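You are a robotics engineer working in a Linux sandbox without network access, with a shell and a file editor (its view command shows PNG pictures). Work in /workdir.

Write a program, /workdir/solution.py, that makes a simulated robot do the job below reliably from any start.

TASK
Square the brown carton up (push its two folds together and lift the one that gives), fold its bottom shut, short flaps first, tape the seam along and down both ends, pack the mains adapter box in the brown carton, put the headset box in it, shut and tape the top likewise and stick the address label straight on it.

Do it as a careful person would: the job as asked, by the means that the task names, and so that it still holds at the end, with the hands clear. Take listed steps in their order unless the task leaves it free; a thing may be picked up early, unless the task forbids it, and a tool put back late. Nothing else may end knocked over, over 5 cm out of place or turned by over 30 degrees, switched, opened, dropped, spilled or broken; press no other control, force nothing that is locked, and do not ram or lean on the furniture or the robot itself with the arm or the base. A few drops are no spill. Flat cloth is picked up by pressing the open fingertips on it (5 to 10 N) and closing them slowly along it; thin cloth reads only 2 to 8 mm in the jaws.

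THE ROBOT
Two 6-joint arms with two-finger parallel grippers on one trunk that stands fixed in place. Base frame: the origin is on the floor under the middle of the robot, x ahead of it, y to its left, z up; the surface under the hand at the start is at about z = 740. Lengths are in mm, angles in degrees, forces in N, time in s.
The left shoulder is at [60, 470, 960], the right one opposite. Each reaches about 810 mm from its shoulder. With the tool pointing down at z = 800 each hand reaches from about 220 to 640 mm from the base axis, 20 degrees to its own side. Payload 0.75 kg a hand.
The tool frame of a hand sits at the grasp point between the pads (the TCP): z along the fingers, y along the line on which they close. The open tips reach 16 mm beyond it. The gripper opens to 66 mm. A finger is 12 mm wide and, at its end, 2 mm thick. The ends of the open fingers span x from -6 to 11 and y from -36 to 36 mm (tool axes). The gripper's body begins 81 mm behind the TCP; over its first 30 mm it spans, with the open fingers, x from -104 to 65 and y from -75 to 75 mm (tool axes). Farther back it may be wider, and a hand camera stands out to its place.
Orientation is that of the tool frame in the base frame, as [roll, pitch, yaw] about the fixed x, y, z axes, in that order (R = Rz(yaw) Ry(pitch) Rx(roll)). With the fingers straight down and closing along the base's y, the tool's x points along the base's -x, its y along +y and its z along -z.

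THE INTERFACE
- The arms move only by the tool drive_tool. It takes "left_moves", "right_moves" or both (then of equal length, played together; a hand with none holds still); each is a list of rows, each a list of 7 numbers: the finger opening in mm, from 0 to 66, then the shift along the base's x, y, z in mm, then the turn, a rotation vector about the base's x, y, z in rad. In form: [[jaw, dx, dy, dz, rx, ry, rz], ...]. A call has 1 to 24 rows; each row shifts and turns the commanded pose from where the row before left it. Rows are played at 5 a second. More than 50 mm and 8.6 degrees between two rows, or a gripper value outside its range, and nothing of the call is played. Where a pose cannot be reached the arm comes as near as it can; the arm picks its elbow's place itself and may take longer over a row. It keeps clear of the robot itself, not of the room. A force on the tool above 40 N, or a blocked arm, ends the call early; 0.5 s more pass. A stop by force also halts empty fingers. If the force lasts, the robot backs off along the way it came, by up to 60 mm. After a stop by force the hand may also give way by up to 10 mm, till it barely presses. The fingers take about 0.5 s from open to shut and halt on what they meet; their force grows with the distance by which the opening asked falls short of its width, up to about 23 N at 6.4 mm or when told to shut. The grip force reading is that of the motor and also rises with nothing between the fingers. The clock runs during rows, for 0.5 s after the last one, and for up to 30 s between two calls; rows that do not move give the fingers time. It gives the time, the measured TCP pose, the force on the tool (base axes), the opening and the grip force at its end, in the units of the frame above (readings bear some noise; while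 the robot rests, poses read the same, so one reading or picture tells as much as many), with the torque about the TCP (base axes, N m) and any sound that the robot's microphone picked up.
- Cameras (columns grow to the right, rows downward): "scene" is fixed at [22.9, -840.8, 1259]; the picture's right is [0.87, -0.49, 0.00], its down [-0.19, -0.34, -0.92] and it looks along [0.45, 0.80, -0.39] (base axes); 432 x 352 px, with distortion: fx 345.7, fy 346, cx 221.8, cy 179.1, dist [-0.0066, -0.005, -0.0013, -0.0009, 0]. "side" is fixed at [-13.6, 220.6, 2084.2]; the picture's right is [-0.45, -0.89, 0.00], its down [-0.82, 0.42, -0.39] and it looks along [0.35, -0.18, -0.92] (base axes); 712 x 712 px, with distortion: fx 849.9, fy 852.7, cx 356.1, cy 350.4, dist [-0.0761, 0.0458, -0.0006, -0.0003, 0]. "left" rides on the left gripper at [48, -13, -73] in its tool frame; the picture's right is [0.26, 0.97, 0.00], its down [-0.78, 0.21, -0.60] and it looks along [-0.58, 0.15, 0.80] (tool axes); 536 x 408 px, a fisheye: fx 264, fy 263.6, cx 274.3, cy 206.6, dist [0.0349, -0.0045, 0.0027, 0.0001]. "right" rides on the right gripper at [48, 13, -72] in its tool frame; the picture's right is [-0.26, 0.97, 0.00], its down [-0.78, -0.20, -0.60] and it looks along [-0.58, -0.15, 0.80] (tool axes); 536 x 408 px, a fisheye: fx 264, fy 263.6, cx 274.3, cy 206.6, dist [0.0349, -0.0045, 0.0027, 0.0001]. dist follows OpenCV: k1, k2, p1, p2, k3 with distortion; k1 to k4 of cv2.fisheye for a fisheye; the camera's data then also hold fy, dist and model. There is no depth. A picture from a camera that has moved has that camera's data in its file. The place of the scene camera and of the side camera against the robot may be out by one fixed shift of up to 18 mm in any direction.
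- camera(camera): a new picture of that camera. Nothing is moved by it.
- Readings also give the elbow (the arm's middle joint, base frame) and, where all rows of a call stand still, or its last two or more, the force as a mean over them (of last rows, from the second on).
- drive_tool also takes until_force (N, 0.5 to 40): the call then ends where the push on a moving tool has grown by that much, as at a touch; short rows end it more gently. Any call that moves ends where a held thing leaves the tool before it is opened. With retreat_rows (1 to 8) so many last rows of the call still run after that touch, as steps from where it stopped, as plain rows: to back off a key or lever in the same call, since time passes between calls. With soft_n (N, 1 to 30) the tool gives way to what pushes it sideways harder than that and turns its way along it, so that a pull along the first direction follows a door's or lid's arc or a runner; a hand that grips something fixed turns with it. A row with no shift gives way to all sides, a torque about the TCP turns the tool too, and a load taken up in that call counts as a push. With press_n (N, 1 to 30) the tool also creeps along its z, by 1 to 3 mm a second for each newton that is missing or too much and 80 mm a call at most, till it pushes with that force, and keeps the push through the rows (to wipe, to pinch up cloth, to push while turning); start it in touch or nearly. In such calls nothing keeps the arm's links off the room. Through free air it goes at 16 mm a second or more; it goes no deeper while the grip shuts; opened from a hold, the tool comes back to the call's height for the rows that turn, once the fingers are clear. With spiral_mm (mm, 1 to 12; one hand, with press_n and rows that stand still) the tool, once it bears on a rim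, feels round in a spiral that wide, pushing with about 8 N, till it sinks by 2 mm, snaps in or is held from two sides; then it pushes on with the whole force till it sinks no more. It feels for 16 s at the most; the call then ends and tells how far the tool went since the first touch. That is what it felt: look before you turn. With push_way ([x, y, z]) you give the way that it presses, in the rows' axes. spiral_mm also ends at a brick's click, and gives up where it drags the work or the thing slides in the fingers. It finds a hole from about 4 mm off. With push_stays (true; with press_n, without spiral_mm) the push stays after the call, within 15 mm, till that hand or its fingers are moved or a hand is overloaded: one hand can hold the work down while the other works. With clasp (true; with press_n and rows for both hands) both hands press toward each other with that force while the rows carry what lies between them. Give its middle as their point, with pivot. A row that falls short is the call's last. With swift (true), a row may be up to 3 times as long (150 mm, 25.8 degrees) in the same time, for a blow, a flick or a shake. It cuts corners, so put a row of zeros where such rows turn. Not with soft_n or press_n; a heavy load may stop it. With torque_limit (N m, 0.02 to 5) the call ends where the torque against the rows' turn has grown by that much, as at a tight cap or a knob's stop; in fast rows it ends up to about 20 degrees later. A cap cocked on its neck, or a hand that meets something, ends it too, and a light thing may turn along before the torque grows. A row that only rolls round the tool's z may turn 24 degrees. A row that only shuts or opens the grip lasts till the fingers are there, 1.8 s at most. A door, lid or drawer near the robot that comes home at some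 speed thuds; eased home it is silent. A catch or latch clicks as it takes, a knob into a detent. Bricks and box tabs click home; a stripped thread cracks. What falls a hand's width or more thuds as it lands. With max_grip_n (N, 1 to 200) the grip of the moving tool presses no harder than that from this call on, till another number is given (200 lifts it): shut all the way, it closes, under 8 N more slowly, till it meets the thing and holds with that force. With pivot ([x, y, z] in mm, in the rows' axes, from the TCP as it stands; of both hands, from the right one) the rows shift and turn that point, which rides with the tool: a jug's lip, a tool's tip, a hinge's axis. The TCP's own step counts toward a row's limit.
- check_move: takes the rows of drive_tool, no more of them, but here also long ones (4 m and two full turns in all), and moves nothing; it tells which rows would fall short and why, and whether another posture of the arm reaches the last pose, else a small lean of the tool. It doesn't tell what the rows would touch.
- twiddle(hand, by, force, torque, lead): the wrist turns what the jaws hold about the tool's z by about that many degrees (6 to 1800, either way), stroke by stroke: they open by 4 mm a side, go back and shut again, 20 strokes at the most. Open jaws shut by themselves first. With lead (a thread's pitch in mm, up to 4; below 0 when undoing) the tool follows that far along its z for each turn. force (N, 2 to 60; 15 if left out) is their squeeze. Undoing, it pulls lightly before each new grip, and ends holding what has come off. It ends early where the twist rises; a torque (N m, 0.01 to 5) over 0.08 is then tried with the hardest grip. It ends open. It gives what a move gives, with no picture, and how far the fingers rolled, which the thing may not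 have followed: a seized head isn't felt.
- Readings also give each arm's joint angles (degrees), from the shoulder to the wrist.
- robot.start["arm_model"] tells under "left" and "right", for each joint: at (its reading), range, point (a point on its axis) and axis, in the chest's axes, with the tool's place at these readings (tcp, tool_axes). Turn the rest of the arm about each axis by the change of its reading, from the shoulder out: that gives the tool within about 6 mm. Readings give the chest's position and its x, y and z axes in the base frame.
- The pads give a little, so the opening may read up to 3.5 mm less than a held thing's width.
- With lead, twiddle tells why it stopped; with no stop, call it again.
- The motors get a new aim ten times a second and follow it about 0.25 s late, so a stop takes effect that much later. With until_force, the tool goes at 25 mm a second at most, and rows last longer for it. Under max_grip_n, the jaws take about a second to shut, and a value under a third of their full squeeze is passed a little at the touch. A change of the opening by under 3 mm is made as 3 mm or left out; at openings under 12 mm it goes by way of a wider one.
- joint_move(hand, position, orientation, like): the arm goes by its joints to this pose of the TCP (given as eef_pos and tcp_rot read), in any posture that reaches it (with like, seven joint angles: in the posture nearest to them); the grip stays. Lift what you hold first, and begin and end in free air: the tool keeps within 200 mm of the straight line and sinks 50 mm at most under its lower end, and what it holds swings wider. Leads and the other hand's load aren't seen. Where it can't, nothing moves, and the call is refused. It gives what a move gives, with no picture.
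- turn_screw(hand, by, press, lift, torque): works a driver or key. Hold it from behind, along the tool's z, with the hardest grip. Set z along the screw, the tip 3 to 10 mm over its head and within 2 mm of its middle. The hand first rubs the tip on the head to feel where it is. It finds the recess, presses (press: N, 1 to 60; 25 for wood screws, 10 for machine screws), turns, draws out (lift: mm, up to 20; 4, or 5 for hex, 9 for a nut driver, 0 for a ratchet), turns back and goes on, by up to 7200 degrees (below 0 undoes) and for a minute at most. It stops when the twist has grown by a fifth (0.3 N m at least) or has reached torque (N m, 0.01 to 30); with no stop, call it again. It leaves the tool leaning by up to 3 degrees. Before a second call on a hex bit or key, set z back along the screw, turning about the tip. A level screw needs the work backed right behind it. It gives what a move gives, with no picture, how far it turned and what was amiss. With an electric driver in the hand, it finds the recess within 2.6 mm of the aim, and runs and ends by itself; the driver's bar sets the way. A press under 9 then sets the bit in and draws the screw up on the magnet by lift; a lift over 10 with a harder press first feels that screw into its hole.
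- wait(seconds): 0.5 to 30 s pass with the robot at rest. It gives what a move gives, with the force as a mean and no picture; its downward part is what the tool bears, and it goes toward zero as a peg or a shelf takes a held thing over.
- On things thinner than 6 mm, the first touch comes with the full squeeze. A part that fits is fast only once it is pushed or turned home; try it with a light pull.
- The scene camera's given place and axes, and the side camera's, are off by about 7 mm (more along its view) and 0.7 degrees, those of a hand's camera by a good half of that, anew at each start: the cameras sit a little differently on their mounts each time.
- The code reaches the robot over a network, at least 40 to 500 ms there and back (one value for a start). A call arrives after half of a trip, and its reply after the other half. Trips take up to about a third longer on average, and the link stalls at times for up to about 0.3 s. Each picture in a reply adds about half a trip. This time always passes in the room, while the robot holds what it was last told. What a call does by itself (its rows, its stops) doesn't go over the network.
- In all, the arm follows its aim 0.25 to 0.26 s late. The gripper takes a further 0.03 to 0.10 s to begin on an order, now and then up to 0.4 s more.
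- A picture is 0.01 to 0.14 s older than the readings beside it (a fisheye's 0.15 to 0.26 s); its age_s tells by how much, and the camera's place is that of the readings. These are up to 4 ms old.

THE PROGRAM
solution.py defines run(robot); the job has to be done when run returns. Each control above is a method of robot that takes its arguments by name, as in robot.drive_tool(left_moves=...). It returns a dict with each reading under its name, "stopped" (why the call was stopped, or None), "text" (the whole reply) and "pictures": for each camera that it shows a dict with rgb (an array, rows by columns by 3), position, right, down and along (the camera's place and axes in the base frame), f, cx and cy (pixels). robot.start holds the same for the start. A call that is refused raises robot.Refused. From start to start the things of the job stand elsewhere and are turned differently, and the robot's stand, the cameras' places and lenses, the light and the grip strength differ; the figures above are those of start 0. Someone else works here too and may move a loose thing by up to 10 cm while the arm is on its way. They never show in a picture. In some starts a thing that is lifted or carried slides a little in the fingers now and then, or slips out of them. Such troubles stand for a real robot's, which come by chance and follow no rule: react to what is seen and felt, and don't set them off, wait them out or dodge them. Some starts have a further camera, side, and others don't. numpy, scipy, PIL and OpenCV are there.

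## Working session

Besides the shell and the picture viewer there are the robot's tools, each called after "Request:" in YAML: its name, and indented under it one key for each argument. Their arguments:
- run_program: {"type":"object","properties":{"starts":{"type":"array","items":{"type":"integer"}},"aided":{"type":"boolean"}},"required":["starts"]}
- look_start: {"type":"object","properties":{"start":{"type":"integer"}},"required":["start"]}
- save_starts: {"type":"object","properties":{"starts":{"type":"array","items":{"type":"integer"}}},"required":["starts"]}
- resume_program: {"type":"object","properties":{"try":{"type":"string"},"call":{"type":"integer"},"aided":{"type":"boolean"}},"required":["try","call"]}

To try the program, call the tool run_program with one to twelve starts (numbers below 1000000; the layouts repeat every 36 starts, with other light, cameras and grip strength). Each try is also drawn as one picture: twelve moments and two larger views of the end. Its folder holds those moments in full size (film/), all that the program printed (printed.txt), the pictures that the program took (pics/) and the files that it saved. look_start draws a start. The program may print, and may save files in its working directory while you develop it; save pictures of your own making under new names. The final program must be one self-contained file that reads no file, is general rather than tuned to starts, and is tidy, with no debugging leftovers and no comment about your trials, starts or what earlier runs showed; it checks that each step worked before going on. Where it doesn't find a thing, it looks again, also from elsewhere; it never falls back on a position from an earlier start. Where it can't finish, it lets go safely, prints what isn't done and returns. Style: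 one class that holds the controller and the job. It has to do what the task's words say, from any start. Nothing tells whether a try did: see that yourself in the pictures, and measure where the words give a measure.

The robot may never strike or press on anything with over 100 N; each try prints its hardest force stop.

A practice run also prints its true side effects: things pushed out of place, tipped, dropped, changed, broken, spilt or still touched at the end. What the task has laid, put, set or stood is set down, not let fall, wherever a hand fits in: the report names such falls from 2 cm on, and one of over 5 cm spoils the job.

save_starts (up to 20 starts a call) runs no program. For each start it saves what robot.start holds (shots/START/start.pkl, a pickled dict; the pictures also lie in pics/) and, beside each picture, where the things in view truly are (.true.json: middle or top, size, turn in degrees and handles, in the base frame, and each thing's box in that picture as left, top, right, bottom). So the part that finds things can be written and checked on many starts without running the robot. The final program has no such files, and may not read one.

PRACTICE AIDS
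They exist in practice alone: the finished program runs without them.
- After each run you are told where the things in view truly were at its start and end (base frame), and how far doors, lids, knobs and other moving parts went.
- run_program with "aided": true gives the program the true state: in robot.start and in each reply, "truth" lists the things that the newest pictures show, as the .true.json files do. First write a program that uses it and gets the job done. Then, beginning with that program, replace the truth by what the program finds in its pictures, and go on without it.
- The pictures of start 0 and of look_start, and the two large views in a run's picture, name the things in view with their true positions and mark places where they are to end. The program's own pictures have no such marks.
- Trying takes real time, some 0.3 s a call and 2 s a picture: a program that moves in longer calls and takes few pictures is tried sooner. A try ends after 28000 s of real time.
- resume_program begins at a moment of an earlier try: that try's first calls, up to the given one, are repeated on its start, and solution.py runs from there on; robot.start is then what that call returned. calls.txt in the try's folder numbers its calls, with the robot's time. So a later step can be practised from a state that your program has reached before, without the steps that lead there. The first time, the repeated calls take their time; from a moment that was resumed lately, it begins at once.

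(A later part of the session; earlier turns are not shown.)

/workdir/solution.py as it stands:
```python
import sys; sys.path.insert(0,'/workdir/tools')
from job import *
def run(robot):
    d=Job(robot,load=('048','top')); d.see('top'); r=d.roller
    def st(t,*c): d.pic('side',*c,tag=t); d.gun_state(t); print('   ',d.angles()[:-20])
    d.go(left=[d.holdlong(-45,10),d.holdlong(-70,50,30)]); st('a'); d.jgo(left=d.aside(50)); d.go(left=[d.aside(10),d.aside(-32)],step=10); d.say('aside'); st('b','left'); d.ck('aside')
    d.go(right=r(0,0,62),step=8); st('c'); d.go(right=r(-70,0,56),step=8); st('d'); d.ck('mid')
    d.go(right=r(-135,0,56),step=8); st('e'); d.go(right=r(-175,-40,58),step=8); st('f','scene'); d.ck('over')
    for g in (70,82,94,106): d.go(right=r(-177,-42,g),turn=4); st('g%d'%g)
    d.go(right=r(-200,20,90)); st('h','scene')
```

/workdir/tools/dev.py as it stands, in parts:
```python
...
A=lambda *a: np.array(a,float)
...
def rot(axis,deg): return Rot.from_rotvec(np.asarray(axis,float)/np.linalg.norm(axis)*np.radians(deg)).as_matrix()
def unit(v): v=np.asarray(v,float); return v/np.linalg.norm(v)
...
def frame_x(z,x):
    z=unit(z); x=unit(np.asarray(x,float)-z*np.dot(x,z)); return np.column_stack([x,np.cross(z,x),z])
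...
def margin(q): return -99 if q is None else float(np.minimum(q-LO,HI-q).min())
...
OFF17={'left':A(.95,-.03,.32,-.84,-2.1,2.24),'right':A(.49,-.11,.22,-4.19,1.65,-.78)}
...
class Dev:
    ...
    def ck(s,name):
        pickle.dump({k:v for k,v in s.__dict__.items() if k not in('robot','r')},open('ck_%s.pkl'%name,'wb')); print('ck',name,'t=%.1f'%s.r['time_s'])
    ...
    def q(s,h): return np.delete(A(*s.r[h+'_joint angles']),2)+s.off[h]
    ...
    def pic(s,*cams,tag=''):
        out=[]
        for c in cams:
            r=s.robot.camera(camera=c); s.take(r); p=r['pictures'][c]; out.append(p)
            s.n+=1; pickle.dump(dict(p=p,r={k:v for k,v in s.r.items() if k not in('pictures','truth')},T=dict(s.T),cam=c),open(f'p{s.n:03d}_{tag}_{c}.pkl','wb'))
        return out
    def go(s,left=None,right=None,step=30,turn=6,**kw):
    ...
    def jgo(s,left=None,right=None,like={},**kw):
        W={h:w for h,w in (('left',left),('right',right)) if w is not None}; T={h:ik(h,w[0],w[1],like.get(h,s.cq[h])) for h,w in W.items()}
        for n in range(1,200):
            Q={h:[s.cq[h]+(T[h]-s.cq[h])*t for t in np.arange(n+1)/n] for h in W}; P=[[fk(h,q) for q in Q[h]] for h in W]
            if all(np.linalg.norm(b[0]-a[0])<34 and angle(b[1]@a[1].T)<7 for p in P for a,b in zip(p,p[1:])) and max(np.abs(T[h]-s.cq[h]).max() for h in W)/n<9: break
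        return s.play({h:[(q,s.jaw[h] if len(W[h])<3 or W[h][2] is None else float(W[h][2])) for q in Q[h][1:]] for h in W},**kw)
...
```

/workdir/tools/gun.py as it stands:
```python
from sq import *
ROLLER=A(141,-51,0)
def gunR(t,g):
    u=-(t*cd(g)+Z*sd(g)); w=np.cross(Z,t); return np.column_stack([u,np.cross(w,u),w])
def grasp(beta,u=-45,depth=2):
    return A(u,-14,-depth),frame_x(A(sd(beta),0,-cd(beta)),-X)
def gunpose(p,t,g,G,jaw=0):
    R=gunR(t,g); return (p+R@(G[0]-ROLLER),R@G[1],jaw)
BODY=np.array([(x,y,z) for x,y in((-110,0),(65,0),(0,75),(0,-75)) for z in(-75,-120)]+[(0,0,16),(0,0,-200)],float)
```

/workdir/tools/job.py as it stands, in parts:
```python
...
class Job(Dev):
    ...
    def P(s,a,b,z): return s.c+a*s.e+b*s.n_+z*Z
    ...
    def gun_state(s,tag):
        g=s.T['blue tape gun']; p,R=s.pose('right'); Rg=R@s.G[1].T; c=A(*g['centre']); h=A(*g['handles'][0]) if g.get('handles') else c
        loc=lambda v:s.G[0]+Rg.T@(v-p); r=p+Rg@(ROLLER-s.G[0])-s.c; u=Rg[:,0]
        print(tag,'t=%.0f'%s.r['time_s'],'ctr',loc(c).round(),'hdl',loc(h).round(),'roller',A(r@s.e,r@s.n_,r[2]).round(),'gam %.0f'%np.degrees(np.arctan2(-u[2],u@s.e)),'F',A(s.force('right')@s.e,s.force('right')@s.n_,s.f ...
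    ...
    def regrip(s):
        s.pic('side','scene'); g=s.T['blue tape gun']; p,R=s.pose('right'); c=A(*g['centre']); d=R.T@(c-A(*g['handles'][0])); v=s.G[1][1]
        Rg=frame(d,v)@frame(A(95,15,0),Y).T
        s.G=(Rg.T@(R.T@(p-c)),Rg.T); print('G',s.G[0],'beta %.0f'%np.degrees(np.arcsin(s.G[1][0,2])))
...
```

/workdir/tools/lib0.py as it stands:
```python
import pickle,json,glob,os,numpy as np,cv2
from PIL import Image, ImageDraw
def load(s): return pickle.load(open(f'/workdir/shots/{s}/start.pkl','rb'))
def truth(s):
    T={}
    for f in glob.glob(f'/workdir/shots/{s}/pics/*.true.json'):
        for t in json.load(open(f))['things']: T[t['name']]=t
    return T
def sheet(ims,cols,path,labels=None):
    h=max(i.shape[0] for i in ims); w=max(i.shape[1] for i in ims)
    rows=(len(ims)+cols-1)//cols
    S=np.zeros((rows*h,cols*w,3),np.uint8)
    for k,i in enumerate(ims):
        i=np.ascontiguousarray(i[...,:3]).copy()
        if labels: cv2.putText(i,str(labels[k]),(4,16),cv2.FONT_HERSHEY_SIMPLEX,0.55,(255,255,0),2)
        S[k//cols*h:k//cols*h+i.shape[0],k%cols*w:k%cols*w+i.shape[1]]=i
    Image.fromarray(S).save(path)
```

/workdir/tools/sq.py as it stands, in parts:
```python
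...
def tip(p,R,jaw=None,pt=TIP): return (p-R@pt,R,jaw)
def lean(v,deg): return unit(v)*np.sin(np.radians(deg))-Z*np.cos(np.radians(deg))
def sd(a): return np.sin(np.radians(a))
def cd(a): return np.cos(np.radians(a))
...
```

```bash
cd /workdir; ls runs/049_start17 runs/048_start17; cat runs/049_start17/printed.txt | head -40; cat tools/v.py; cat runs/049_start17/calls.txt | tail -30
```

```text
runs/048_start17:
calls.txt
ck_top.pkl
ck_wall.pkl
film
film.png
p024_up_side.pkl
p025_up_scene.pkl
p026__side.pkl
p027__scene.pkl
p028__side.pkl
p029__scene.pkl
p030_a_side.pkl
p031_a_left.pkl
p032_b_side.pkl
p033_c_side.pkl
p034_d_side.pkl
p035_e_side.pkl
p036_f_side.pkl
p037_f_left.pkl
p038_g_side.pkl
pics
printed.txt
servo.log
solution.py

runs/049_start17:
calls.txt
ck_aside.pkl
ck_mid.pkl
ck_over.pkl
film
film.png
p039_top_side.pkl
p040_top_scene.pkl
p041_a_side.pkl
p042_b_side.pkl
p043_b_left.pkl
p044_c_side.pkl
p045_d_side.pkl
p046_e_side.pkl
p047_f_side.pkl
p048_f_scene.pkl
p049_g70_side.pkl
p050_g82_side.pkl
p051_g94_side.pkl
p052_g106_side.pkl
p053_h_side.pkl
p054_h_scene.pkl
pics
printed.txt
servo.log
solution.py
top c[ 338 -113  866] yaw-53 tilt90 walls  92  87  92 botFBLR  90  90  90  90 top   0   2   0   0
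  ! {'heard': 'rip'}
a t=206 ctr [ 4.  1. -1.] hdl [-89. -18.   7.] roller [56. -3. -2.] gam 70 F [ 2. -5. -6.] M0.02 g21.8
    c[317 -53 866] yaw-50 tilt90 walls  89  90  89 botFBLR  51  51  87  87
aside t=212 |l [410  17 925] e[ 2 -4 29] F[-2  5 23] g0 |r [ 411  -92 1109] e[-2  2 -4] F[-1 -5 -3] g22
b t=212 ctr [ 4.  2. -2.] hdl [-89. -17.   7.] roller [55. -3. -2.] gam 70 F [ 3. -4. -3.] M0.12 g21.8
    c[349 -21 866] yaw-56 tilt90 walls  88  91  88 botFBLR  52  90  90  90
ck aside t=211.8
c t=216 ctr [1. 8. 1.] hdl [-90. -21.   6.] roller [38.  3. -2.] gam 60 F [14. -8. -5.] M-0.97 g23.4
    c[349 -20 866] yaw-56 tilt90 walls  88  91  88 botFBLR  61  90  90  90
d t=220 ctr [ 7. -4. 16.] hdl [-87. -12.   2.] roller [-75.  -4.  -7.] gam 57 F [ 9. -9. -8.] M0.44 g21.8
    c[349 -19 866] yaw-56 tilt90 walls  87  92  87 botFBLR  53  90  90  90
ck mid t=219.8
e t=223 ctr [ 5. -4. 16.] hdl [-88. -13.   3.] roller [-139.   -3.   -8.] gam 56 F [ 12. -10.  -9.] M0.26 g21.8
    c[349 -19 866] yaw-56 tilt90 walls  87  92  87 botFBLR  53  90  90  90
f t=226 ctr [ 7. -4. 18.] hdl [-87. -11.   3.] roller [-180.   -5.  -48.] gam 59 F [ 15. -11.  -8.] M0.19 g21.8
    c[349 -19 866] yaw-56 tilt90 walls  87  92  87 botFBLR  53  90  90  90
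ck over t=225.8
g70 t=228 ctr [ 8. -4. 18.] hdl [-85. -11.   3.] roller [-181.   -5.  -52.] gam 70 F [-13.  11.  -1.] M0.02 g21.8
    c[349 -19 866] yaw-56 tilt90 walls  87  92  87 botFBLR  53  90  90  90
g82 t=230 ctr [ 9. -3. 19.] hdl [-85. -12.   2.] roller [-182.   -6.  -52.] gam 82 F [-9.  9. -2.] M-0.01 g21.8
    c[349 -19 866] yaw-56 tilt90 walls  87  92  87 botFBLR  53  90  90  90
g94 t=232 ctr [ 9. -3. 21.] hdl [-84. -11.   1.] roller [-181.   -3.  -51.] gam 94 F [-7.  9. -2.] M-0.06 g21.8
    c[349 -19 866] yaw-56 tilt90 walls  87  92  87 botFBLR  53  90  90  90
g106 t=234 ctr [ 7. -1. 24.] hdl [-84. -11.  -2.] roller [-179.   -3.  -52.] gam 106 F [-6.  7. -3.] M-0.12 g21.8
    c[349 -19 866] yaw-56 tilt90 walls  87  92  87 botFBLR  53  90  90  90
h t=237 ctr [10. -0. 15.] hdl [-84. -12.   4.] roller [-205.   -5.   12.] gam 90 F [ 7. -9. -8.] M0.23 g21.4
    c[349 -19 866] yaw-56 tilt90 walls  87  92  87 botFBLR  53  90  90  90
"""v.py RUN cols width pat[:x0,y0,x1,y1] ... -> view/a.png (gamma-lifted)"""
import sys,glob,pickle,os; sys.path.insert(0,'/workdir/tools')
from lib0 import *
run=sorted(glob.glob('/workdir/runs/%s*'%(sys.argv[1] if sys.argv[1]!='-' else '')))[-1]; cols,W=int(sys.argv[2]),int(sys.argv[3]); ims=[]; names=[]
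for a in sys.argv[4:]:
    pats,_,crop=a.partition(':')
    for p in pats.split('+'):
        for f in sorted(glob.glob(f'{run}/p*{p}*.pkl')):
            im=pickle.load(open(f,'rb'))['p']['rgb']
            if crop: b=list(map(int,crop.split(','))); im=im[b[1]:b[3],b[0]:b[2]]
            H=int(W*.76); k=min(W/im.shape[1],H/im.shape[0]); im=cv2.resize(im,None,fx=k,fy=k,interpolation=cv2.INTER_CUBIC if k>1 else cv2.INTER_AREA)[:H,:W]; o=np.zeros((H,W,3),np.uint8); o[:im.shape[0],:im.shape[1]]=255*(im/255.)**.8
            ims.append(o); names.append(os.path.basename(f)[1:-4])
sheet(ims,cols,'/workdir/view/a.png',names); print(run,len(ims))
115 201.3 s camera
116 203.0 s drive_tool
117 203.3 s camera
118 203.9 s camera
119 205.7 s drive_tool
120 206.1 s camera
121 208.9 s drive_tool
122 211.8 s drive_tool
123 212.2 s camera
124 212.7 s camera
125 216.0 s drive_tool
126 216.3 s camera
127 219.8 s drive_tool
128 220.1 s camera
129 223.0 s drive_tool
130 223.4 s camera
131 225.8 s drive_tool
132 226.2 s camera
133 226.7 s camera
134 228.4 s drive_tool
135 228.7 s camera
136 230.4 s drive_tool
137 230.7 s camera
138 232.4 s drive_tool
139 232.7 s camera
140 234.4 s drive_tool
141 234.7 s camera
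142 236.6 s drive_tool
143 236.9 s camera
144 237.4 s camera
```

View /workdir/start0/pics/000_side.png

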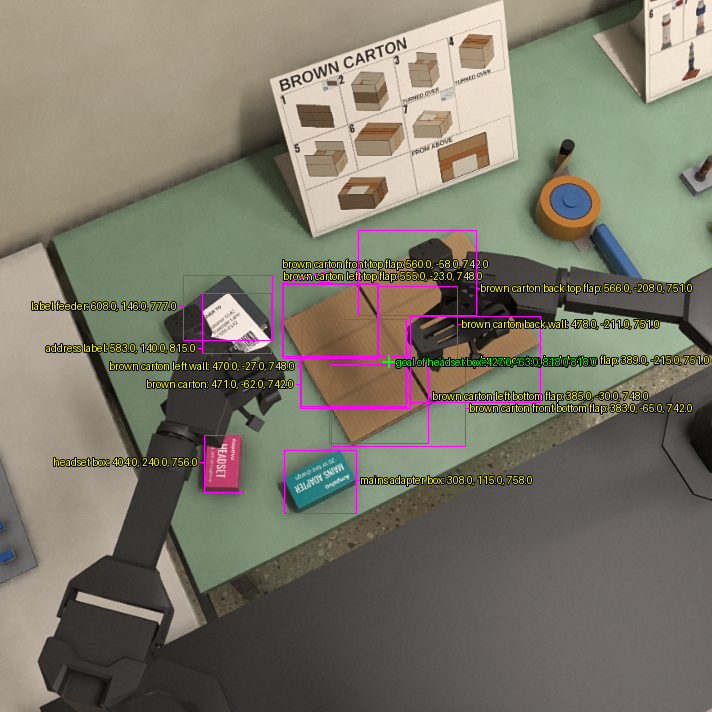

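```bash
cd /workdir; python3 tools/v.py 049 3 480 top_side+a_side+b_side+c_side+d_side+h_side:200,200,600,560
```

```text
/workdir/runs/049_start17 6
```

View /workdir/view/a.png

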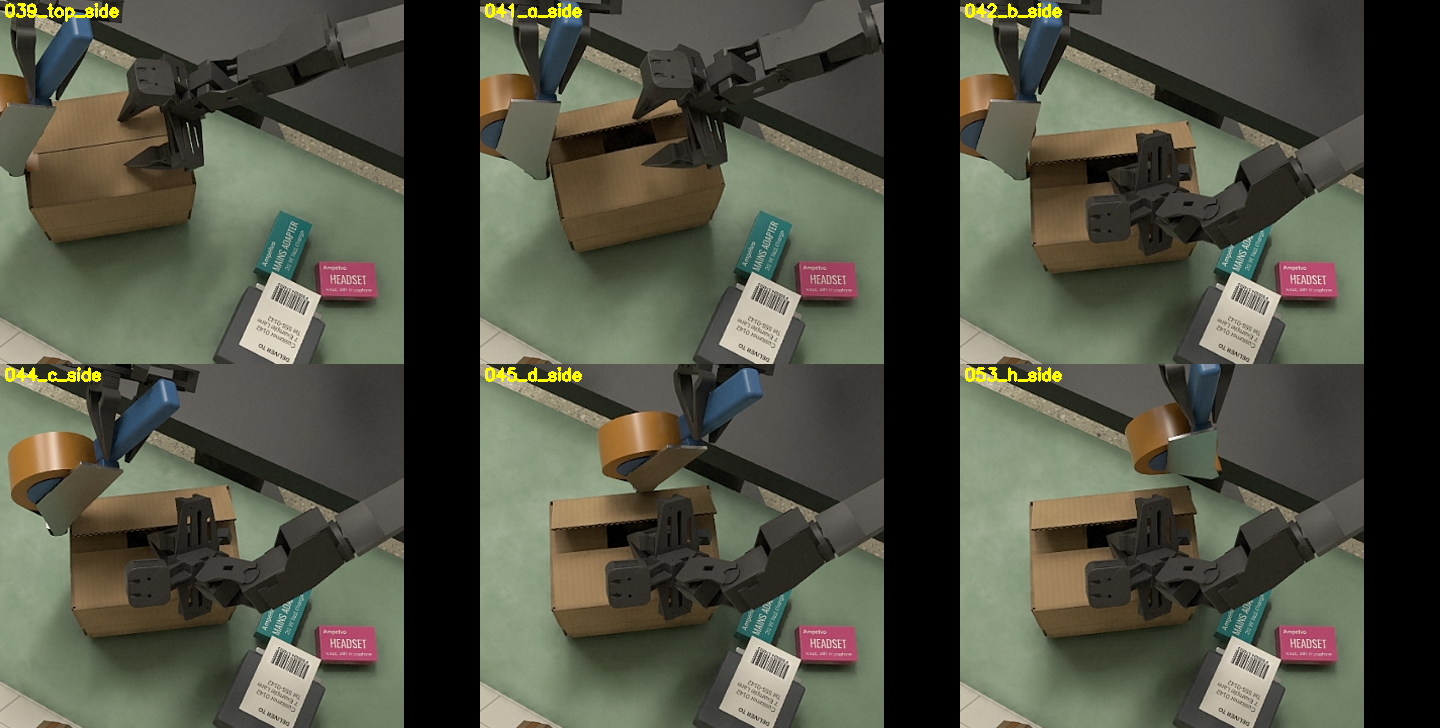

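```bash
cd /workdir; ls runs/049_start17/film; python3 tools/v.py 049 3 480 top_scene+f_scene+h_scene b_left; python3 - <<'E'
import pickle
d=pickle.load(open('/workdir/runs/049_start17/p053_h_side.pkl','rb'))
for k,v in d['T'].items(): print(k,{a:b for a,b in v.items() if a not in('name','box')})
E
```

```text
00_174s.png
01_185s.png
02_185s.png
03_195s.png
04_204s.png
05_204s.png
06_216s.png
07_216s.png
08_227s.png
09_237s.png
10_237s.png
11_238s.png
/workdir/runs/049_start17 4
carton {'centre': [349.0, -19.0, 866.0], 'size': [220.0, 101.0, 4.0], 'yaw': -56.0, 'tilt': 90, 'foot_top_z': [816.0, 917.0]}
mains adapter box {'centre': [367.0, 221.0, 758.0], 'size': [100.0, 54.0, 36.0], 'yaw': -178.0, 'tilt': 0, 'foot_top_z': [740.0, 776.0]}
inside {'top': [413.0, 23.0, 911.0], 'size': [208.0, 138.0], 'yaw': -56.0}
headset box {'centre': [370.0, 327.0, 756.0], 'size': [85.0, 52.0, 32.0], 'yaw': 116.0, 'tilt': 0, 'foot_top_z': [740.0, 772.0]}
address label {'centre': [481.0, 255.0, 815.0], 'size': [76.0, 114.0, 0.0], 'yaw': -90.0, 'tilt': 0, 'foot_top_z': [814.0, 816.0]}
left bottom flap {'centre': [372.0, 81.0, 913.0], 'handles': [[409.0, 69.0, 913.0]], 'moves': 'turns', 'axis': [0.85, 0.52, 0.0], 'pivot': [353.0, 114.0, 913.0], 'now': 90.0, 'shut_open': [90.0, 0.0]}
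right bottom flap {'centre': [457.0, -39.0, 913.0], 'handles': [[421.0, -27.0, 913.0]], 'moves': 'turns', 'axis': [-0.85, -0.52, 0.0], 'pivot': [477.0, -72.0, 913.0], 'now': 90.0, 'shut_open': [90.0, 0.0]}
left wall {'centre': [353.0, 114.0, 866.0], 'moves': 'turns', 'axis': [0.0, 0.0, 1.0], 'pivot': [417.0, 152.0, 866.0], 'now': 87.7, 'shut_open': [90.0, 0.0]}
front bottom flap {'centre': [375.0, -2.0, 940.0], 'handles': [[375.0, 41.0, 958.0]], 'moves': 'turns', 'axis': [-0.56, 0.83, 0.0], 'pivot': [349.0, -19.0, 917.0], 'now': 53.2, 'shut_open': [90.0, 0.0]}
back bottom flap {'centre': [448.0, 40.0, 917.0], 'handles': [[443.0, -6.0, 917.0]], 'moves': 'turns', 'axis': [0.56, -0.83, 0.0], 'pivot': [480.0, 61.0, 917.0], 'now': 90.3, 'shut_open': [90.0, 0.0]}
right wall {'centre': [477.0, -72.0, 866.0], 'moves': 'turns', 'axis': [0.0, 0.0, 1.0], 'pivot': [412.0, -110.0, 866.0], 'now': 87.7, 'shut_open': [90.0, 0.0]}
back wall {'centre': [480.0, 61.0, 866.0], 'moves': 'turns', 'axis': [0.0, 0.0, 1.0], 'pivot': [540.0, -31.0, 866.0], 'now': 92.3, 'shut_open': [90.0, 0.0]}
left top flap {'centre': [353.0, 114.0, 781.0], 'handles': [[353.0, 114.0, 752.0]], 'moves': 'turns', 'axis': [-0.85, -0.52, 0.0], 'pivot': [353.0, 114.0, 820.0], 'now': 0.0, 'shut_open': [90.0, 0.0]}
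label feeder {'centre': [507.0, 255.0, 777.0], 'size': [120.0, 118.0, 75.0], 'yaw': -90.0, 'tilt': 0, 'foot_top_z': [740.0, 815.0]}
front top flap {'centre': [349.0, -19.0, 778.0], 'handles': [[349.0, -19.0, 748.0]], 'moves': 'turns', 'axis': [0.56, -0.83, 0.0], 'pivot': [349.0, -19.0, 816.0], 'now': -0.3, 'shut_open': [90.0, 0.0]}
right top flap {'centre': [467.0, -164.0, 781.0], 'handles': [[467.0, -164.0, 752.0]], 'moves': 'turns', 'axis': [0.79, 0.62, 0.0], 'pivot': [467.0, -164.0, 820.0], 'now': 0.0, 'shut_open': [90.0, 0.0]}
blue tape gun {'centre': [291.0, 47.0, 1059.0], 'size': [307.0, 125.0, 58.0], 'yaw': -169.0, 'tilt': 83, 'foot_top_z': [899.0, 1219.0], 'handles': [[293.0, 63.0, 1153.0]]}
back top flap {'centre': [478.0, 60.0, 778.0], 'handles': [[477.0, 59.0, 748.0]], 'moves': 'turns', 'axis': [-0.56, 0.83, 0.0], 'pivot': [480.0, 61.0, 816.0], 'now': 3.2, 'shut_open': [90.0, 0.0]}
```

View /workdir/view/a.png

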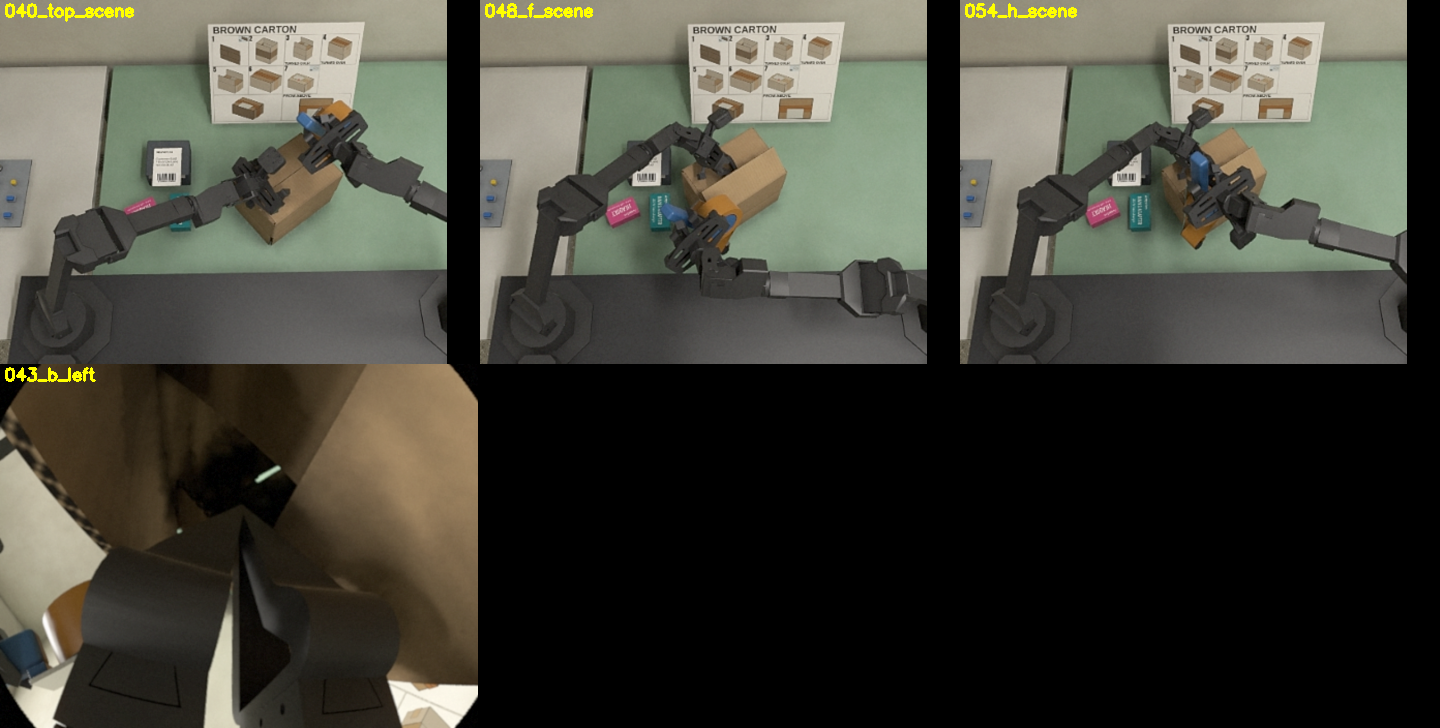

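View /workdir/runs/049_start17/film.png

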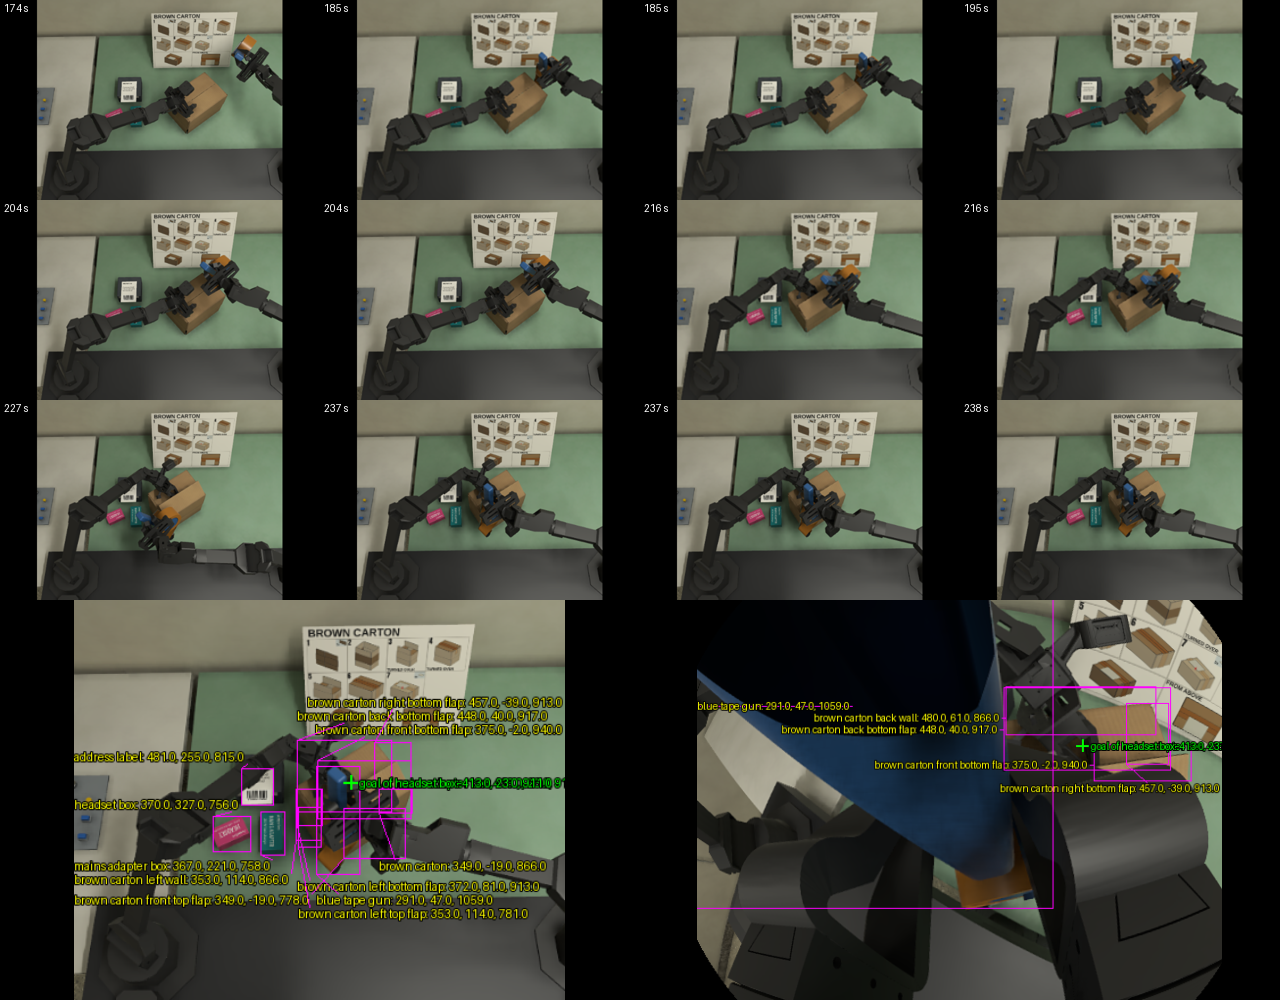

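```bash
cd /workdir
cat tools/dry.py; cat tools/geo.py; python3 - <<'E'
import sys; sys.path.insert(0,'tools')
from lib0 import *
import json
t=truth(17)
for k,v in (t.items() if isinstance(t,dict) else [(x['name'],x) for x in t]):
    if 'flap' not in k: print(k,v.get('centre'),v.get('yaw'))
E
ls runs/005_start17 | head -100 | tr '\n' ' '
```

```text
"""dry run of solution.py: ideal robot; the carton is assumed to be where the job means it to be."""
import sys,runpy,os,pickle,tempfile; sys.path.insert(0,'/workdir/tools')
import dev, job, geo, numpy as np
from dev import *
os.chdir(tempfile.mkdtemp())
st=pickle.load(open('/workdir/shots/17/start.pkl','rb')); st['truth']=[]
class R:
    start=st; Refused=RuntimeError
    def __getattr__(s,n): return lambda **k:{**st,'stopped':None}
Dev.q=lambda s,h: s.cq[h] if h in s.cq else np.delete(A(*s.r[h+'_joint angles']),2)+s.off[h]
Dev.pic=lambda s,*a,**k:None
Dev.angles=lambda s:''
def see(s,tag=''):
    if tag=='lozenge': s.c=s.work+A(-20,-20,916); s.ang=-90; s.th=17
    else: s.c=s.work+A(0,0,getattr(s,'top',916)); s.ang=s.az; s.th=65 if tag=='open' else 88
    s.e=rot(Z,s.ang)@X; s.n_=rot(Z,90)@s.e
job.Job.see=see
def regrip(s): s.G=job.grasp(40,-48,6)
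job.Job.regrip=regrip
if os.environ.get('AZ'): job.Job.az=float(os.environ['AZ'])
YW=float(os.environ.get('YW',-70))
out=sys.stdout; sys.stdout=open(os.devnull,'w')
old=Dev.play
def play(s,Q,**k):
    for h in Q:
        for q,_ in Q[h]: lo.setdefault(h,[]).append(q)
    import traceback; tb=[f for f in traceback.extract_stack() if f.filename.endswith(('job.py','solution.py')) and f.name!='both'][-1]; key=(tb.name,tb.lineno)
    for i in range(len(next(iter(Q.values())))):
        P={h:geo.armpts(h,*(Q[h][i] if h in Q else (s.cq[h],s.jaw[h]))) for h in SH}
        if getattr(s,'G',None) is not None: p,R=fk('right',Q['right'][i][0] if 'right' in Q else s.cq['right']); Rg=R@s.G[1].T; P['right'].update(geo.gunpts(p-Rg@s.G[0],Rg))
        g=geo.gap(P['left'],P['right'])
        if g[0]<near.get(key,(25,))[0]: near[key]=g
    return old(s,Q,**k)
Dev.play=play
for x in (sys.argv[1:] or [390]):
    lo={}; near={}; job.Job.work=A(float(x),YW,0)
    try: runpy.run_path('/workdir/solution.py')['run'](R())
    except Exception as e:
        import traceback; tb=traceback.extract_tb(e.__traceback__); print('FAIL',[(f.name,f.lineno) for f in tb if 'solution' in f.filename or 'job.py' in f.filename],repr(e)[:200],file=out)
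    for h in lo: print(x,h,np.min(lo[h],0).round(),np.max(lo[h],0).round(),file=out)
    if near: print('  near',near,file=out)
from dev import *
def box(lo,hi,step=12):
    g=np.stack(np.meshgrid(*[np.linspace(a,b,max(2,int((b-a)/step)+1)) for a,b in zip(lo,hi)],indexing='ij'),-1).reshape(-1,3)
    return g[((g==lo)|(g==hi)).any(1)]
def finger(sg):
    return np.array([(x,sg*y,z) for z,x0,x1,t in[(z,-1-(16-z)*.4,11+(16-z)*.2,2+(16-z)*.31) for z in np.arange(16,-50,-4)]+[(z,-32,22,24) for z in(-52,-58,-66,-74,-80)] for x in np.linspace(x0,x1,5) for y in(0,t)])
def handpts(h,jaw):
    y=13*SG[h]
    P={'rail':box((-36,-75,-111),(22,75,-81),8),'housing':np.vstack([A(-82,0,-104.6)+box((-22,-22,-18),(22,22,12),8)@rot(Y,25).T,box((-70,-15,-135),(-30,15,-108))]),'fisheye':box((38,y-13,-98),(65,y+13,-70)),'wrist':box((-28,-28,-225),(28,28,-111))}
    P['finger+']=finger(1)+A(0,jaw/2,0); P['finger-']=finger(-1)-A(0,jaw/2,0); return P
def armpts(h,q,jaw):
    p,R,el,w=fk(h,q,True); P={k:p+v@R.T for k,v in handpts(h,jaw).items()}
    F=frame(w-el,A(.01,1,.02)); P['forearm']=el+box((-26,-26,0),(26,26,300),20)@F.T; return P
from scipy.spatial import cKDTree
def gap(Pa,Pb):
    nb=[k for k,v in Pb.items() for _ in v]; T=cKDTree(np.vstack(list(Pb.values()))); best=(1e9,)
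    for k,v in Pa.items():
        d,i=T.query(v); j=d.argmin()
        if d[j]<best[0]: best=(round(d[j]),k,nb[i[j]])
    return best
def gunpts(p,R):
    a=np.linspace(0,6.28,30); roll=np.array([(35+54*np.cos(t),8+54*np.sin(t),z) for t in a for z in(-27,0,27)])
    return {k:p+v@R.T for k,v in {'handle':box((-153,-25,-17),(-22,-3,17),8),'roll':roll,'nose':box((60,-63,-29),(153,0,29))}.items()}

def flapangles(P):
    """P in carton frame (a,b,z above hinge): where each flap first meets the points"""
    a,b,z=P.T; o={}
    for k,u,w,L,W in(('L',a+108,b,71,72),('R',108-a,b,71,72)):
        m=(np.hypot(u,z)<L)&(abs(w)<W); o[k]=np.degrees(np.arctan2(u[m],z[m])).max() if m.any() else 0
    for k,u in(('far',73-b),('near',73+b)):
        m=(np.hypot(u,z)<77)&(abs(a)<110)&(z>0); o[k]=np.degrees(np.arctan2(u[m],z[m])).min() if m.any() else 99
    return o
brown carton [366.0, 0.0, 742.0] -90.0
mains adapter box [370.0, 208.0, 758.0] -178.0
brown carton inside None -90.0
headset box [370.0, 327.0, 756.0] 116.0
address label [481.0, 255.0, 815.0] -90.0
brown carton left wall [366.0, 35.0, 748.0] None
brown carton back wall [366.0, -150.0, 751.0] None
label feeder [507.0, 255.0, 777.0] -90.0
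blue tape gun [400.0, -411.0, 769.0] 10.0
calls.txt film film.png p001_ref_side.pkl p002_ref_scene.pkl p003_ref_right.pkl p004_cal_right.pkl p005_cal_right.pkl p006_cal_right.pkl p007_cal_right.pkl p008_cal_right.pkl p009_cal_right.pkl p010_cal_right.pkl p011_cal_right.pkl p012_cal_right.pkl p013_cal_right.pkl p014_cal_right.pkl p015_cal_right.pkl p016_cal_right.pkl p017_cal_right.pkl p018_cal_right.pkl p019_cal_right.pkl p020_cal_right.pkl p021_cal_right.pkl p022_cal_right.pkl p023_cal_right.pkl p024_cal_right.pkl p025_cal_right.pkl p026_cal_right.pkl p027_cal_right.pkl p028_cal_right.pkl p029_cal_right.pkl p030_cal_right.pkl p031_cal_right.pkl p032_cal_right.pkl p033_cal_right.pkl p034_cal_right.pkl p035_cal_right.pkl p036_cal_right.pkl p037_cal_right.pkl p038_cal_right.pkl p039_cal_right.pkl p040_cal_left.pkl p041_cal_left.pkl p042_cal_left.pkl p043_cal_left.pkl p044_cal_left.pkl p045_cal_left.pkl p046_cal_left.pkl p047_cal_left.pkl p048_cal_left.pkl p049_cal_left.pkl p050_cal_left.pkl p051_cal_left.pkl p052_cal_left.pkl p053_cal_left.pkl p054_cal_left.pkl p055_cal_left.pkl p056_cal_left.pkl p057_cal_left.pkl p058_cal_left.pkl p059_cal_left.pkl p060_cal_left.pkl p061_cal_left.pkl p062_cal_left.pkl p063_cal_left.pkl p064_cal_left.pkl p065_cal_left.pkl p066_cal_left.pkl p067_cal_left.pkl p068_cal_left.pkl p069_cal_left.pkl p070_cal_left.pkl p071_cal_left.pkl p072_cal_left.pkl p073_cal_left.pkl p074_cal_left.pkl p075_cal_left.pkl pics printed.txt solution.py 
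```

```bash
cd /workdir; cat > solution.py <<'E'
import sys; sys.path.insert(0,'/workdir/tools')
from job import *
def run(robot):
    d=Job(robot,OFF17); d.pic('side')
    g=d.T.get('blue tape gun',{'centre':[400,-411,769],'yaw':10}); c=A(*g['centre']); Rg=rot(Z,g['yaw']); G=grasp(18,-33,2)
    d.c=A(380,-150,753); d.e=rot(Z,-70)@X; d.n_=rot(Z,90)@d.e; r=d.roller
    def st(t,*c):
        d.pic('side',*c,tag=t)
        if 'blue tape gun' in d.T: d.gun_state(t); print('   ',d.T['carton']['centre'],d.q('right').round())
    at=lambda up,jaw:(c+Rg@G[0]+up*Z,Rg@G[1],jaw)
    d.jgo(right=at(160,50),like={'right':A(0,0,90,0,80,0)}); d.go(right=at(40,50)); d.go(right=at(0,50),step=10); d.pic('right'); d.go(right=[at(0,0)]*4); d.G=G; st('grip')
    d.go(right=at(30,0),step=10); d.go(right=at(170,0),step=25); st('lift','right')
    d.jgo(right=r(60,90,80),like={'right':A(50,0,120,0,-40,-90)}); st('up','right'); d.regrip()
    look=lambda p,t:(p,frame_x(rot(np.cross(Z,t-p),-0)@unit(t-p),Z),66)
    d.jgo(left=look(d.P(-70,30,110),d.P(60,0,130))); st('l1','left')
    d.go(right=r(60,90,150)); st('l2','left'); d.go(right=r(60,90,20)); st('l3','left'); d.go(right=r(60,90,80))
    d.jgo(left=tip(d.P(-170,10,60),frame_x(lean(d.e,50),-d.e),66)); d.go(left=tip(d.P(-170,10,-25),frame_x(lean(d.e,50),-d.e),66),step=10); d.ck('ready')
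    for z in(40,20,5,-5): d.go(right=r(60,z,80),step=8); st('z%d'%z,*(['left'] if z in(20,-5) else []))
    d.ck('down')
    for a in(30,0,-30): d.go(right=r(a,-5,80),step=8); st('a%d'%a,'left')
    d.ck('laid')
E
python3 tools/dry.py 390
```

```text
FAIL [('run', 16)] RuntimeError('right unreachable wp0 t0.38 [ 468.5 -375.5  905.5] q=[  25.3   -7.7  141.4  -15.9  -20.1 -149. ] from [  31.    -8.8  140.8 -171.4   18.8    5.5]')
390 right [   7.  -14.   69. -114.    5.  -60.] [ 60.  30. 142.  13.  84.  58.]
390 left [18.  6. 88.  5. 69. 18.] [ 49.  56.  92. 144.  83.  21.]
```

```bash
cd /workdir; cat > /tmp/k.py <<'E'
import sys; sys.path.insert(0,'/workdir/tools')
from job import *
def path(c,az,G):
    e=rot(Z,az)@X; W=[(150,-50,105),(122,-50,105),(122,10,100),(90,16,85),(0,16,75),(-110,16,70),(-165,0,70),(-165,-35,80),(-165,-35,110)]
    W=np.array(W,float); W=np.vstack([a+(b-a)*t for a,b in zip(W,W[1:]) for t in(0,.33,.66)]+[W[-1]])
    best=None
    for br in(0,1):
        Q=[]
        for a,z,g in W:
            p,R,_=gunpose(c+a*e+z*Z,-e,g,G); q=ik('right',p,R,Q[-1]) if Q else (ik('right',p,R,both=True) or [None,None])[br]
            if q is None: return -99,0,0,None
            Q.append(q)
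        Q=np.array(Q); sc=(min(margin(q) for q in Q),abs(Q[:,4]).min(),np.abs(np.diff(Q,axis=0)).max(),Q)
        if best is None or min(sc[0],sc[1]-10)>min(best[0],best[1]-10): best=sc
    return best
for beta in(0,18,37,90):
  for az in(-90,-75,-60,-45):
    o=f'b{beta} az{az}:'
    for x in(320,390,455):
        for z in(916,841):
            m,s5,j,Q=path(A(x,-70,z),az,grasp(beta,-35 if beta<80 else -80)); o+=f'  [{m:4.0f} {s5:3.0f}]'
    print(o)
print(path(A(390,-70,916),-70,grasp(18,-35))[3][::3].round())
print(path(A(390,-70,841),-70,grasp(18,-35))[3][::3].round())
E
python3 /tmp/k.py
```

```text
b0 az-90:  [ -99   0]  [   7  81]  [ -99   0]  [ -99   0]  [ -99   0]  [ -99   0]
b0 az-75:  [  24  51]  [  21  64]  [  17  43]  [  13  57]  [   9  38]  [   7  51]
b0 az-60:  [  -4  36]  [  -0  53]  [  -2  33]  [  -3  48]  [  -1  29]  [  -2  43]
b0 az-45:  [   0  31]  [  -1  48]  [   2  30]  [  -0  45]  [  -0  27]  [  -2  41]
b18 az-90:  [ -99   0]  [ -99   0]  [ -99   0]  [ -99   0]  [ -99   0]  [ -99   0]
b18 az-75:  [  24  24]  [  21  35]  [  17  19]  [   7  27]  [ -99   0]  [  -1  22]
b18 az-60:  [  -4   4]  [   4  21]  [   5   2]  [  -2  18]  [  33   2]  [   2  14]
b18 az-45:  [  19   0]  [  -2  16]  [   3   0]  [   2  14]  [  10   2]  [   5  12]
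b37 az-90:  [ -99   0]  [ -99   0]  [ -99   0]  [ -99   0]  [ -99   0]  [ -99   0]
b37 az-75:  [ -99   0]  [ -99   0]  [ -99   0]  [ -99   0]  [ -99   0]  [ -99   0]
b37 az-60:  [   4  17]  [  10   9]  [  -1  21]  [   3  14]  [  -2  20]  [  -0  10]
b37 az-45:  [   0  14]  [   5   7]  [   2  14]  [  10   2]  [  -4  18]  [   8   9]
b90 az-90:  [ -99   0]  [ -99   0]  [ -99   0]  [ -99   0]  [ -99   0]  [ -99   0]
b90 az-75:  [ -99   0]  [ -99   0]  [ -99   0]  [ -99   0]  [ -99   0]  [ -99   0]
b90 az-60:  [ -99   0]  [ -99   0]  [ -99   0]  [ -99   0]  [ -99   0]  [ -99   0]
b90 az-45:  [ -99   0]  [ -99   0]  [ -99   0]  [ -99   0]  [ -99   0]  [ -99   0]
[[  23.   -8.  134.   -4.  -19. -161.]
 [  30.   -7.  134.   14.  -20. -176.]
 [  34.  -13.  125.   69.  -11.  125.]
 [  51.   -8.  116.   95.  -31.   90.]
 [  68.    7.   98.  100.  -51.   80.]
 [  78.   28.   67.  106.  -64.   67.]
 [  81.   41.   49.  108.  -69.   62.]
 [  79.   32.   69.  104.  -60.   83.]
 [  70.   16.  102.   84.  -42.  134.]]
[[  23.    5.  140.   -2.  -37. -163.]
 [  30.    5.  139.    8.  -37. -169.]
 [  34.   -5.  134.   27.  -22.  169.]
 [  51.   -2.  125.   71.  -33.  119.]
 [  68.   13.  106.   89.  -50.   97.]
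 [  78.   31.   76.  100.  -61.   81.]
 [  81.   43.   60.  103.  -65.   75.]
 [  79.   37.   76.   97.  -58.   96.]
 [  70.   24.  106.   72.  -44.  152.]]
```

```bash
cd /workdir; cat >> /tmp/k.py <<'E'
def graspf(beta,u): p,R=grasp(beta,u); return p,R@rot(Z,180)
print()
for fl,gf in(('n',grasp),('f',graspf)):
 for beta in(0,18,37,51):
  for az in(-90,-75,-60,-45,-30,-15,0):
    o=f'{fl} b{beta} az{az}:'; ok=0
    for x in(320,390,455):
        for z in(916,841):
            m,s5,j,Q=path(A(x,-70,z),az,gf(beta,-35)); o+=f'  [{m:4.0f} {s5:3.0f}]'; ok+=m>8 and s5>10
    if ok>=4: print(o)
E
sed -i '/^for beta in(0,18,37,90)/,/^print(path(A(390,-70,841)/d' /tmp/k.py; python3 /tmp/k.py
```

```text
n b0 az-75:  [  24  51]  [  21  64]  [  17  43]  [  13  57]  [   9  38]  [   7  51]
f b0 az-75:  [  24  51]  [  21  64]  [  28  43]  [  24  57]  [  24  38]  [  20  51]
f b0 az-60:  [  33  36]  [  31  53]  [  43  33]  [  37  48]  [  41  29]  [  34  43]
f b0 az-45:  [  45  31]  [  39  48]  [  53  30]  [  42  45]  [  44  27]  [  34  41]
f b0 az-30:  [  44  31]  [  41  47]  [  41  30]  [  32  45]  [  30  29]  [  23  43]
f b0 az-15:  [  39  31]  [  31  49]  [  28  34]  [  20  49]  [  11  37]  [   5  50]
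f b18 az-75:  [  18  24]  [  23  35]  [  21  19]  [  21  27]  [ -99   0]  [  16  22]
f b37 az-60:  [  34  17]  [  34   9]  [  32  21]  [  33  14]  [  27  20]  [  29  10]
f b51 az-45:  [  44  32]  [  44  18]  [  42  36]  [  43  23]  [  37  41]  [  35  29]
f b51 az-30:  [  49  37]  [  45  25]  [  33  42]  [  32  29]  [ -99   0]  [ -99   0]
```

```bash
cd /workdir; python3 - <<'E'
import re
s=open('tools/gun.py').read()
s=s.replace("def gunpose","def graspf(beta,u=-34,depth=2):\n    return A(u,-14,-depth),frame_x(A(sd(beta),0,-cd(beta)),X)\ndef gunpose")
open('tools/gun.py','w').write(s)
s=open('tools/dry.py').read()
s=s.replace("def regrip(s): s.G=job.grasp(40,-48,6)","def regrip(s): pass")
open('tools/dry.py','w').write(s)
E
cat > solution.py <<'E'
import sys; sys.path.insert(0,'/workdir/tools')
from job import *
def run(robot):
    d=Job(robot,OFF17); d.pic('side')
    g=d.T.get('blue tape gun',{'centre':[400,-411,769],'yaw':10}); c=A(*g['centre']); Rg=rot(Z,g['yaw']); G=graspf(8,-36,0)
    d.c=A(380,-150,753); d.e=rot(Z,-60)@X; d.n_=rot(Z,90)@d.e; r=d.roller
    def st(t,*c):
        d.pic('side',*c,tag=t)
        if 'blue tape gun' in d.T: d.gun_state(t); print('   ',d.T['carton']['centre'],d.q('right').round())
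    at=lambda up,jaw:(c+Rg@G[0]+up*Z,rot(Z,-7)@Rg@G[1],jaw)
    d.jgo(right=at(160,50),like={'right':A(0,0,90,0,80,170)}); d.go(right=at(40,50)); d.go(right=at(0,50),step=10); d.pic('right'); d.go(right=[at(0,0)]*4); d.G=G; st('grip')
    d.go(right=at(30,0),step=10); d.go(right=at(200,0),step=25); st('lift','right')
    d.jgo(right=r(60,120,80),like={'right':A(50,0,120,0,-40,0)}); st('up','right'); d.regrip()
    look=lambda p,t:(p,frame_x(unit(t-p),-Z),66)
    d.jgo(left=look(d.P(-80,30,110),d.P(60,0,60))); st('l1','left')
    d.go(right=r(60,120,140)); st('l2','left'); d.go(right=r(60,120,30)); st('l3','left'); d.go(right=r(60,90,80))
    d.jgo(left=tip(d.P(-150,30,60),frame_x(lean(d.e,50),-d.e),66)); d.go(left=tip(d.P(-150,30,-25),frame_x(lean(d.e,50),-d.e),66),step=10); d.ck('ready')
    for z in(40,20,5,-5): d.go(right=r(60,z,80),step=8); st('z%d'%z,*(['left'] if z in(20,-5) else []))
    d.ck('down')
    for a in(30,0,-30): d.go(right=r(a,-5,80),step=8); st('a%d'%a,'left')
    d.ck('laid')
E
python3 tools/dry.py 390
```

```text
390 right [   3.  -12.   66.  -39.  -62. -175.] [ 72.  31. 144.  59.  85.  68.]
390 left [ 19.   6.  92. -31. -32.  -1.] [ 60.  43. 112.   2.  77.  21.]
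  near {('run', 16): (21, 'housing', 'handle')}
```

```bash
cd /workdir; sed -i 's/rot(Z,-7)@Rg/rot(Z,7)@Rg/; s/r(60,120,30)/r(70,120,45)/' solution.py; python3 tools/dry.py 390
```

```text
390 right [  3. -12.  67. -39. -61. -81.] [ 65.  31. 144.  54.  85. 169.]
390 left [ 19.   6.  92. -31. -32.  -1.] [ 60.  43. 112.   2.  77.  21.]
```

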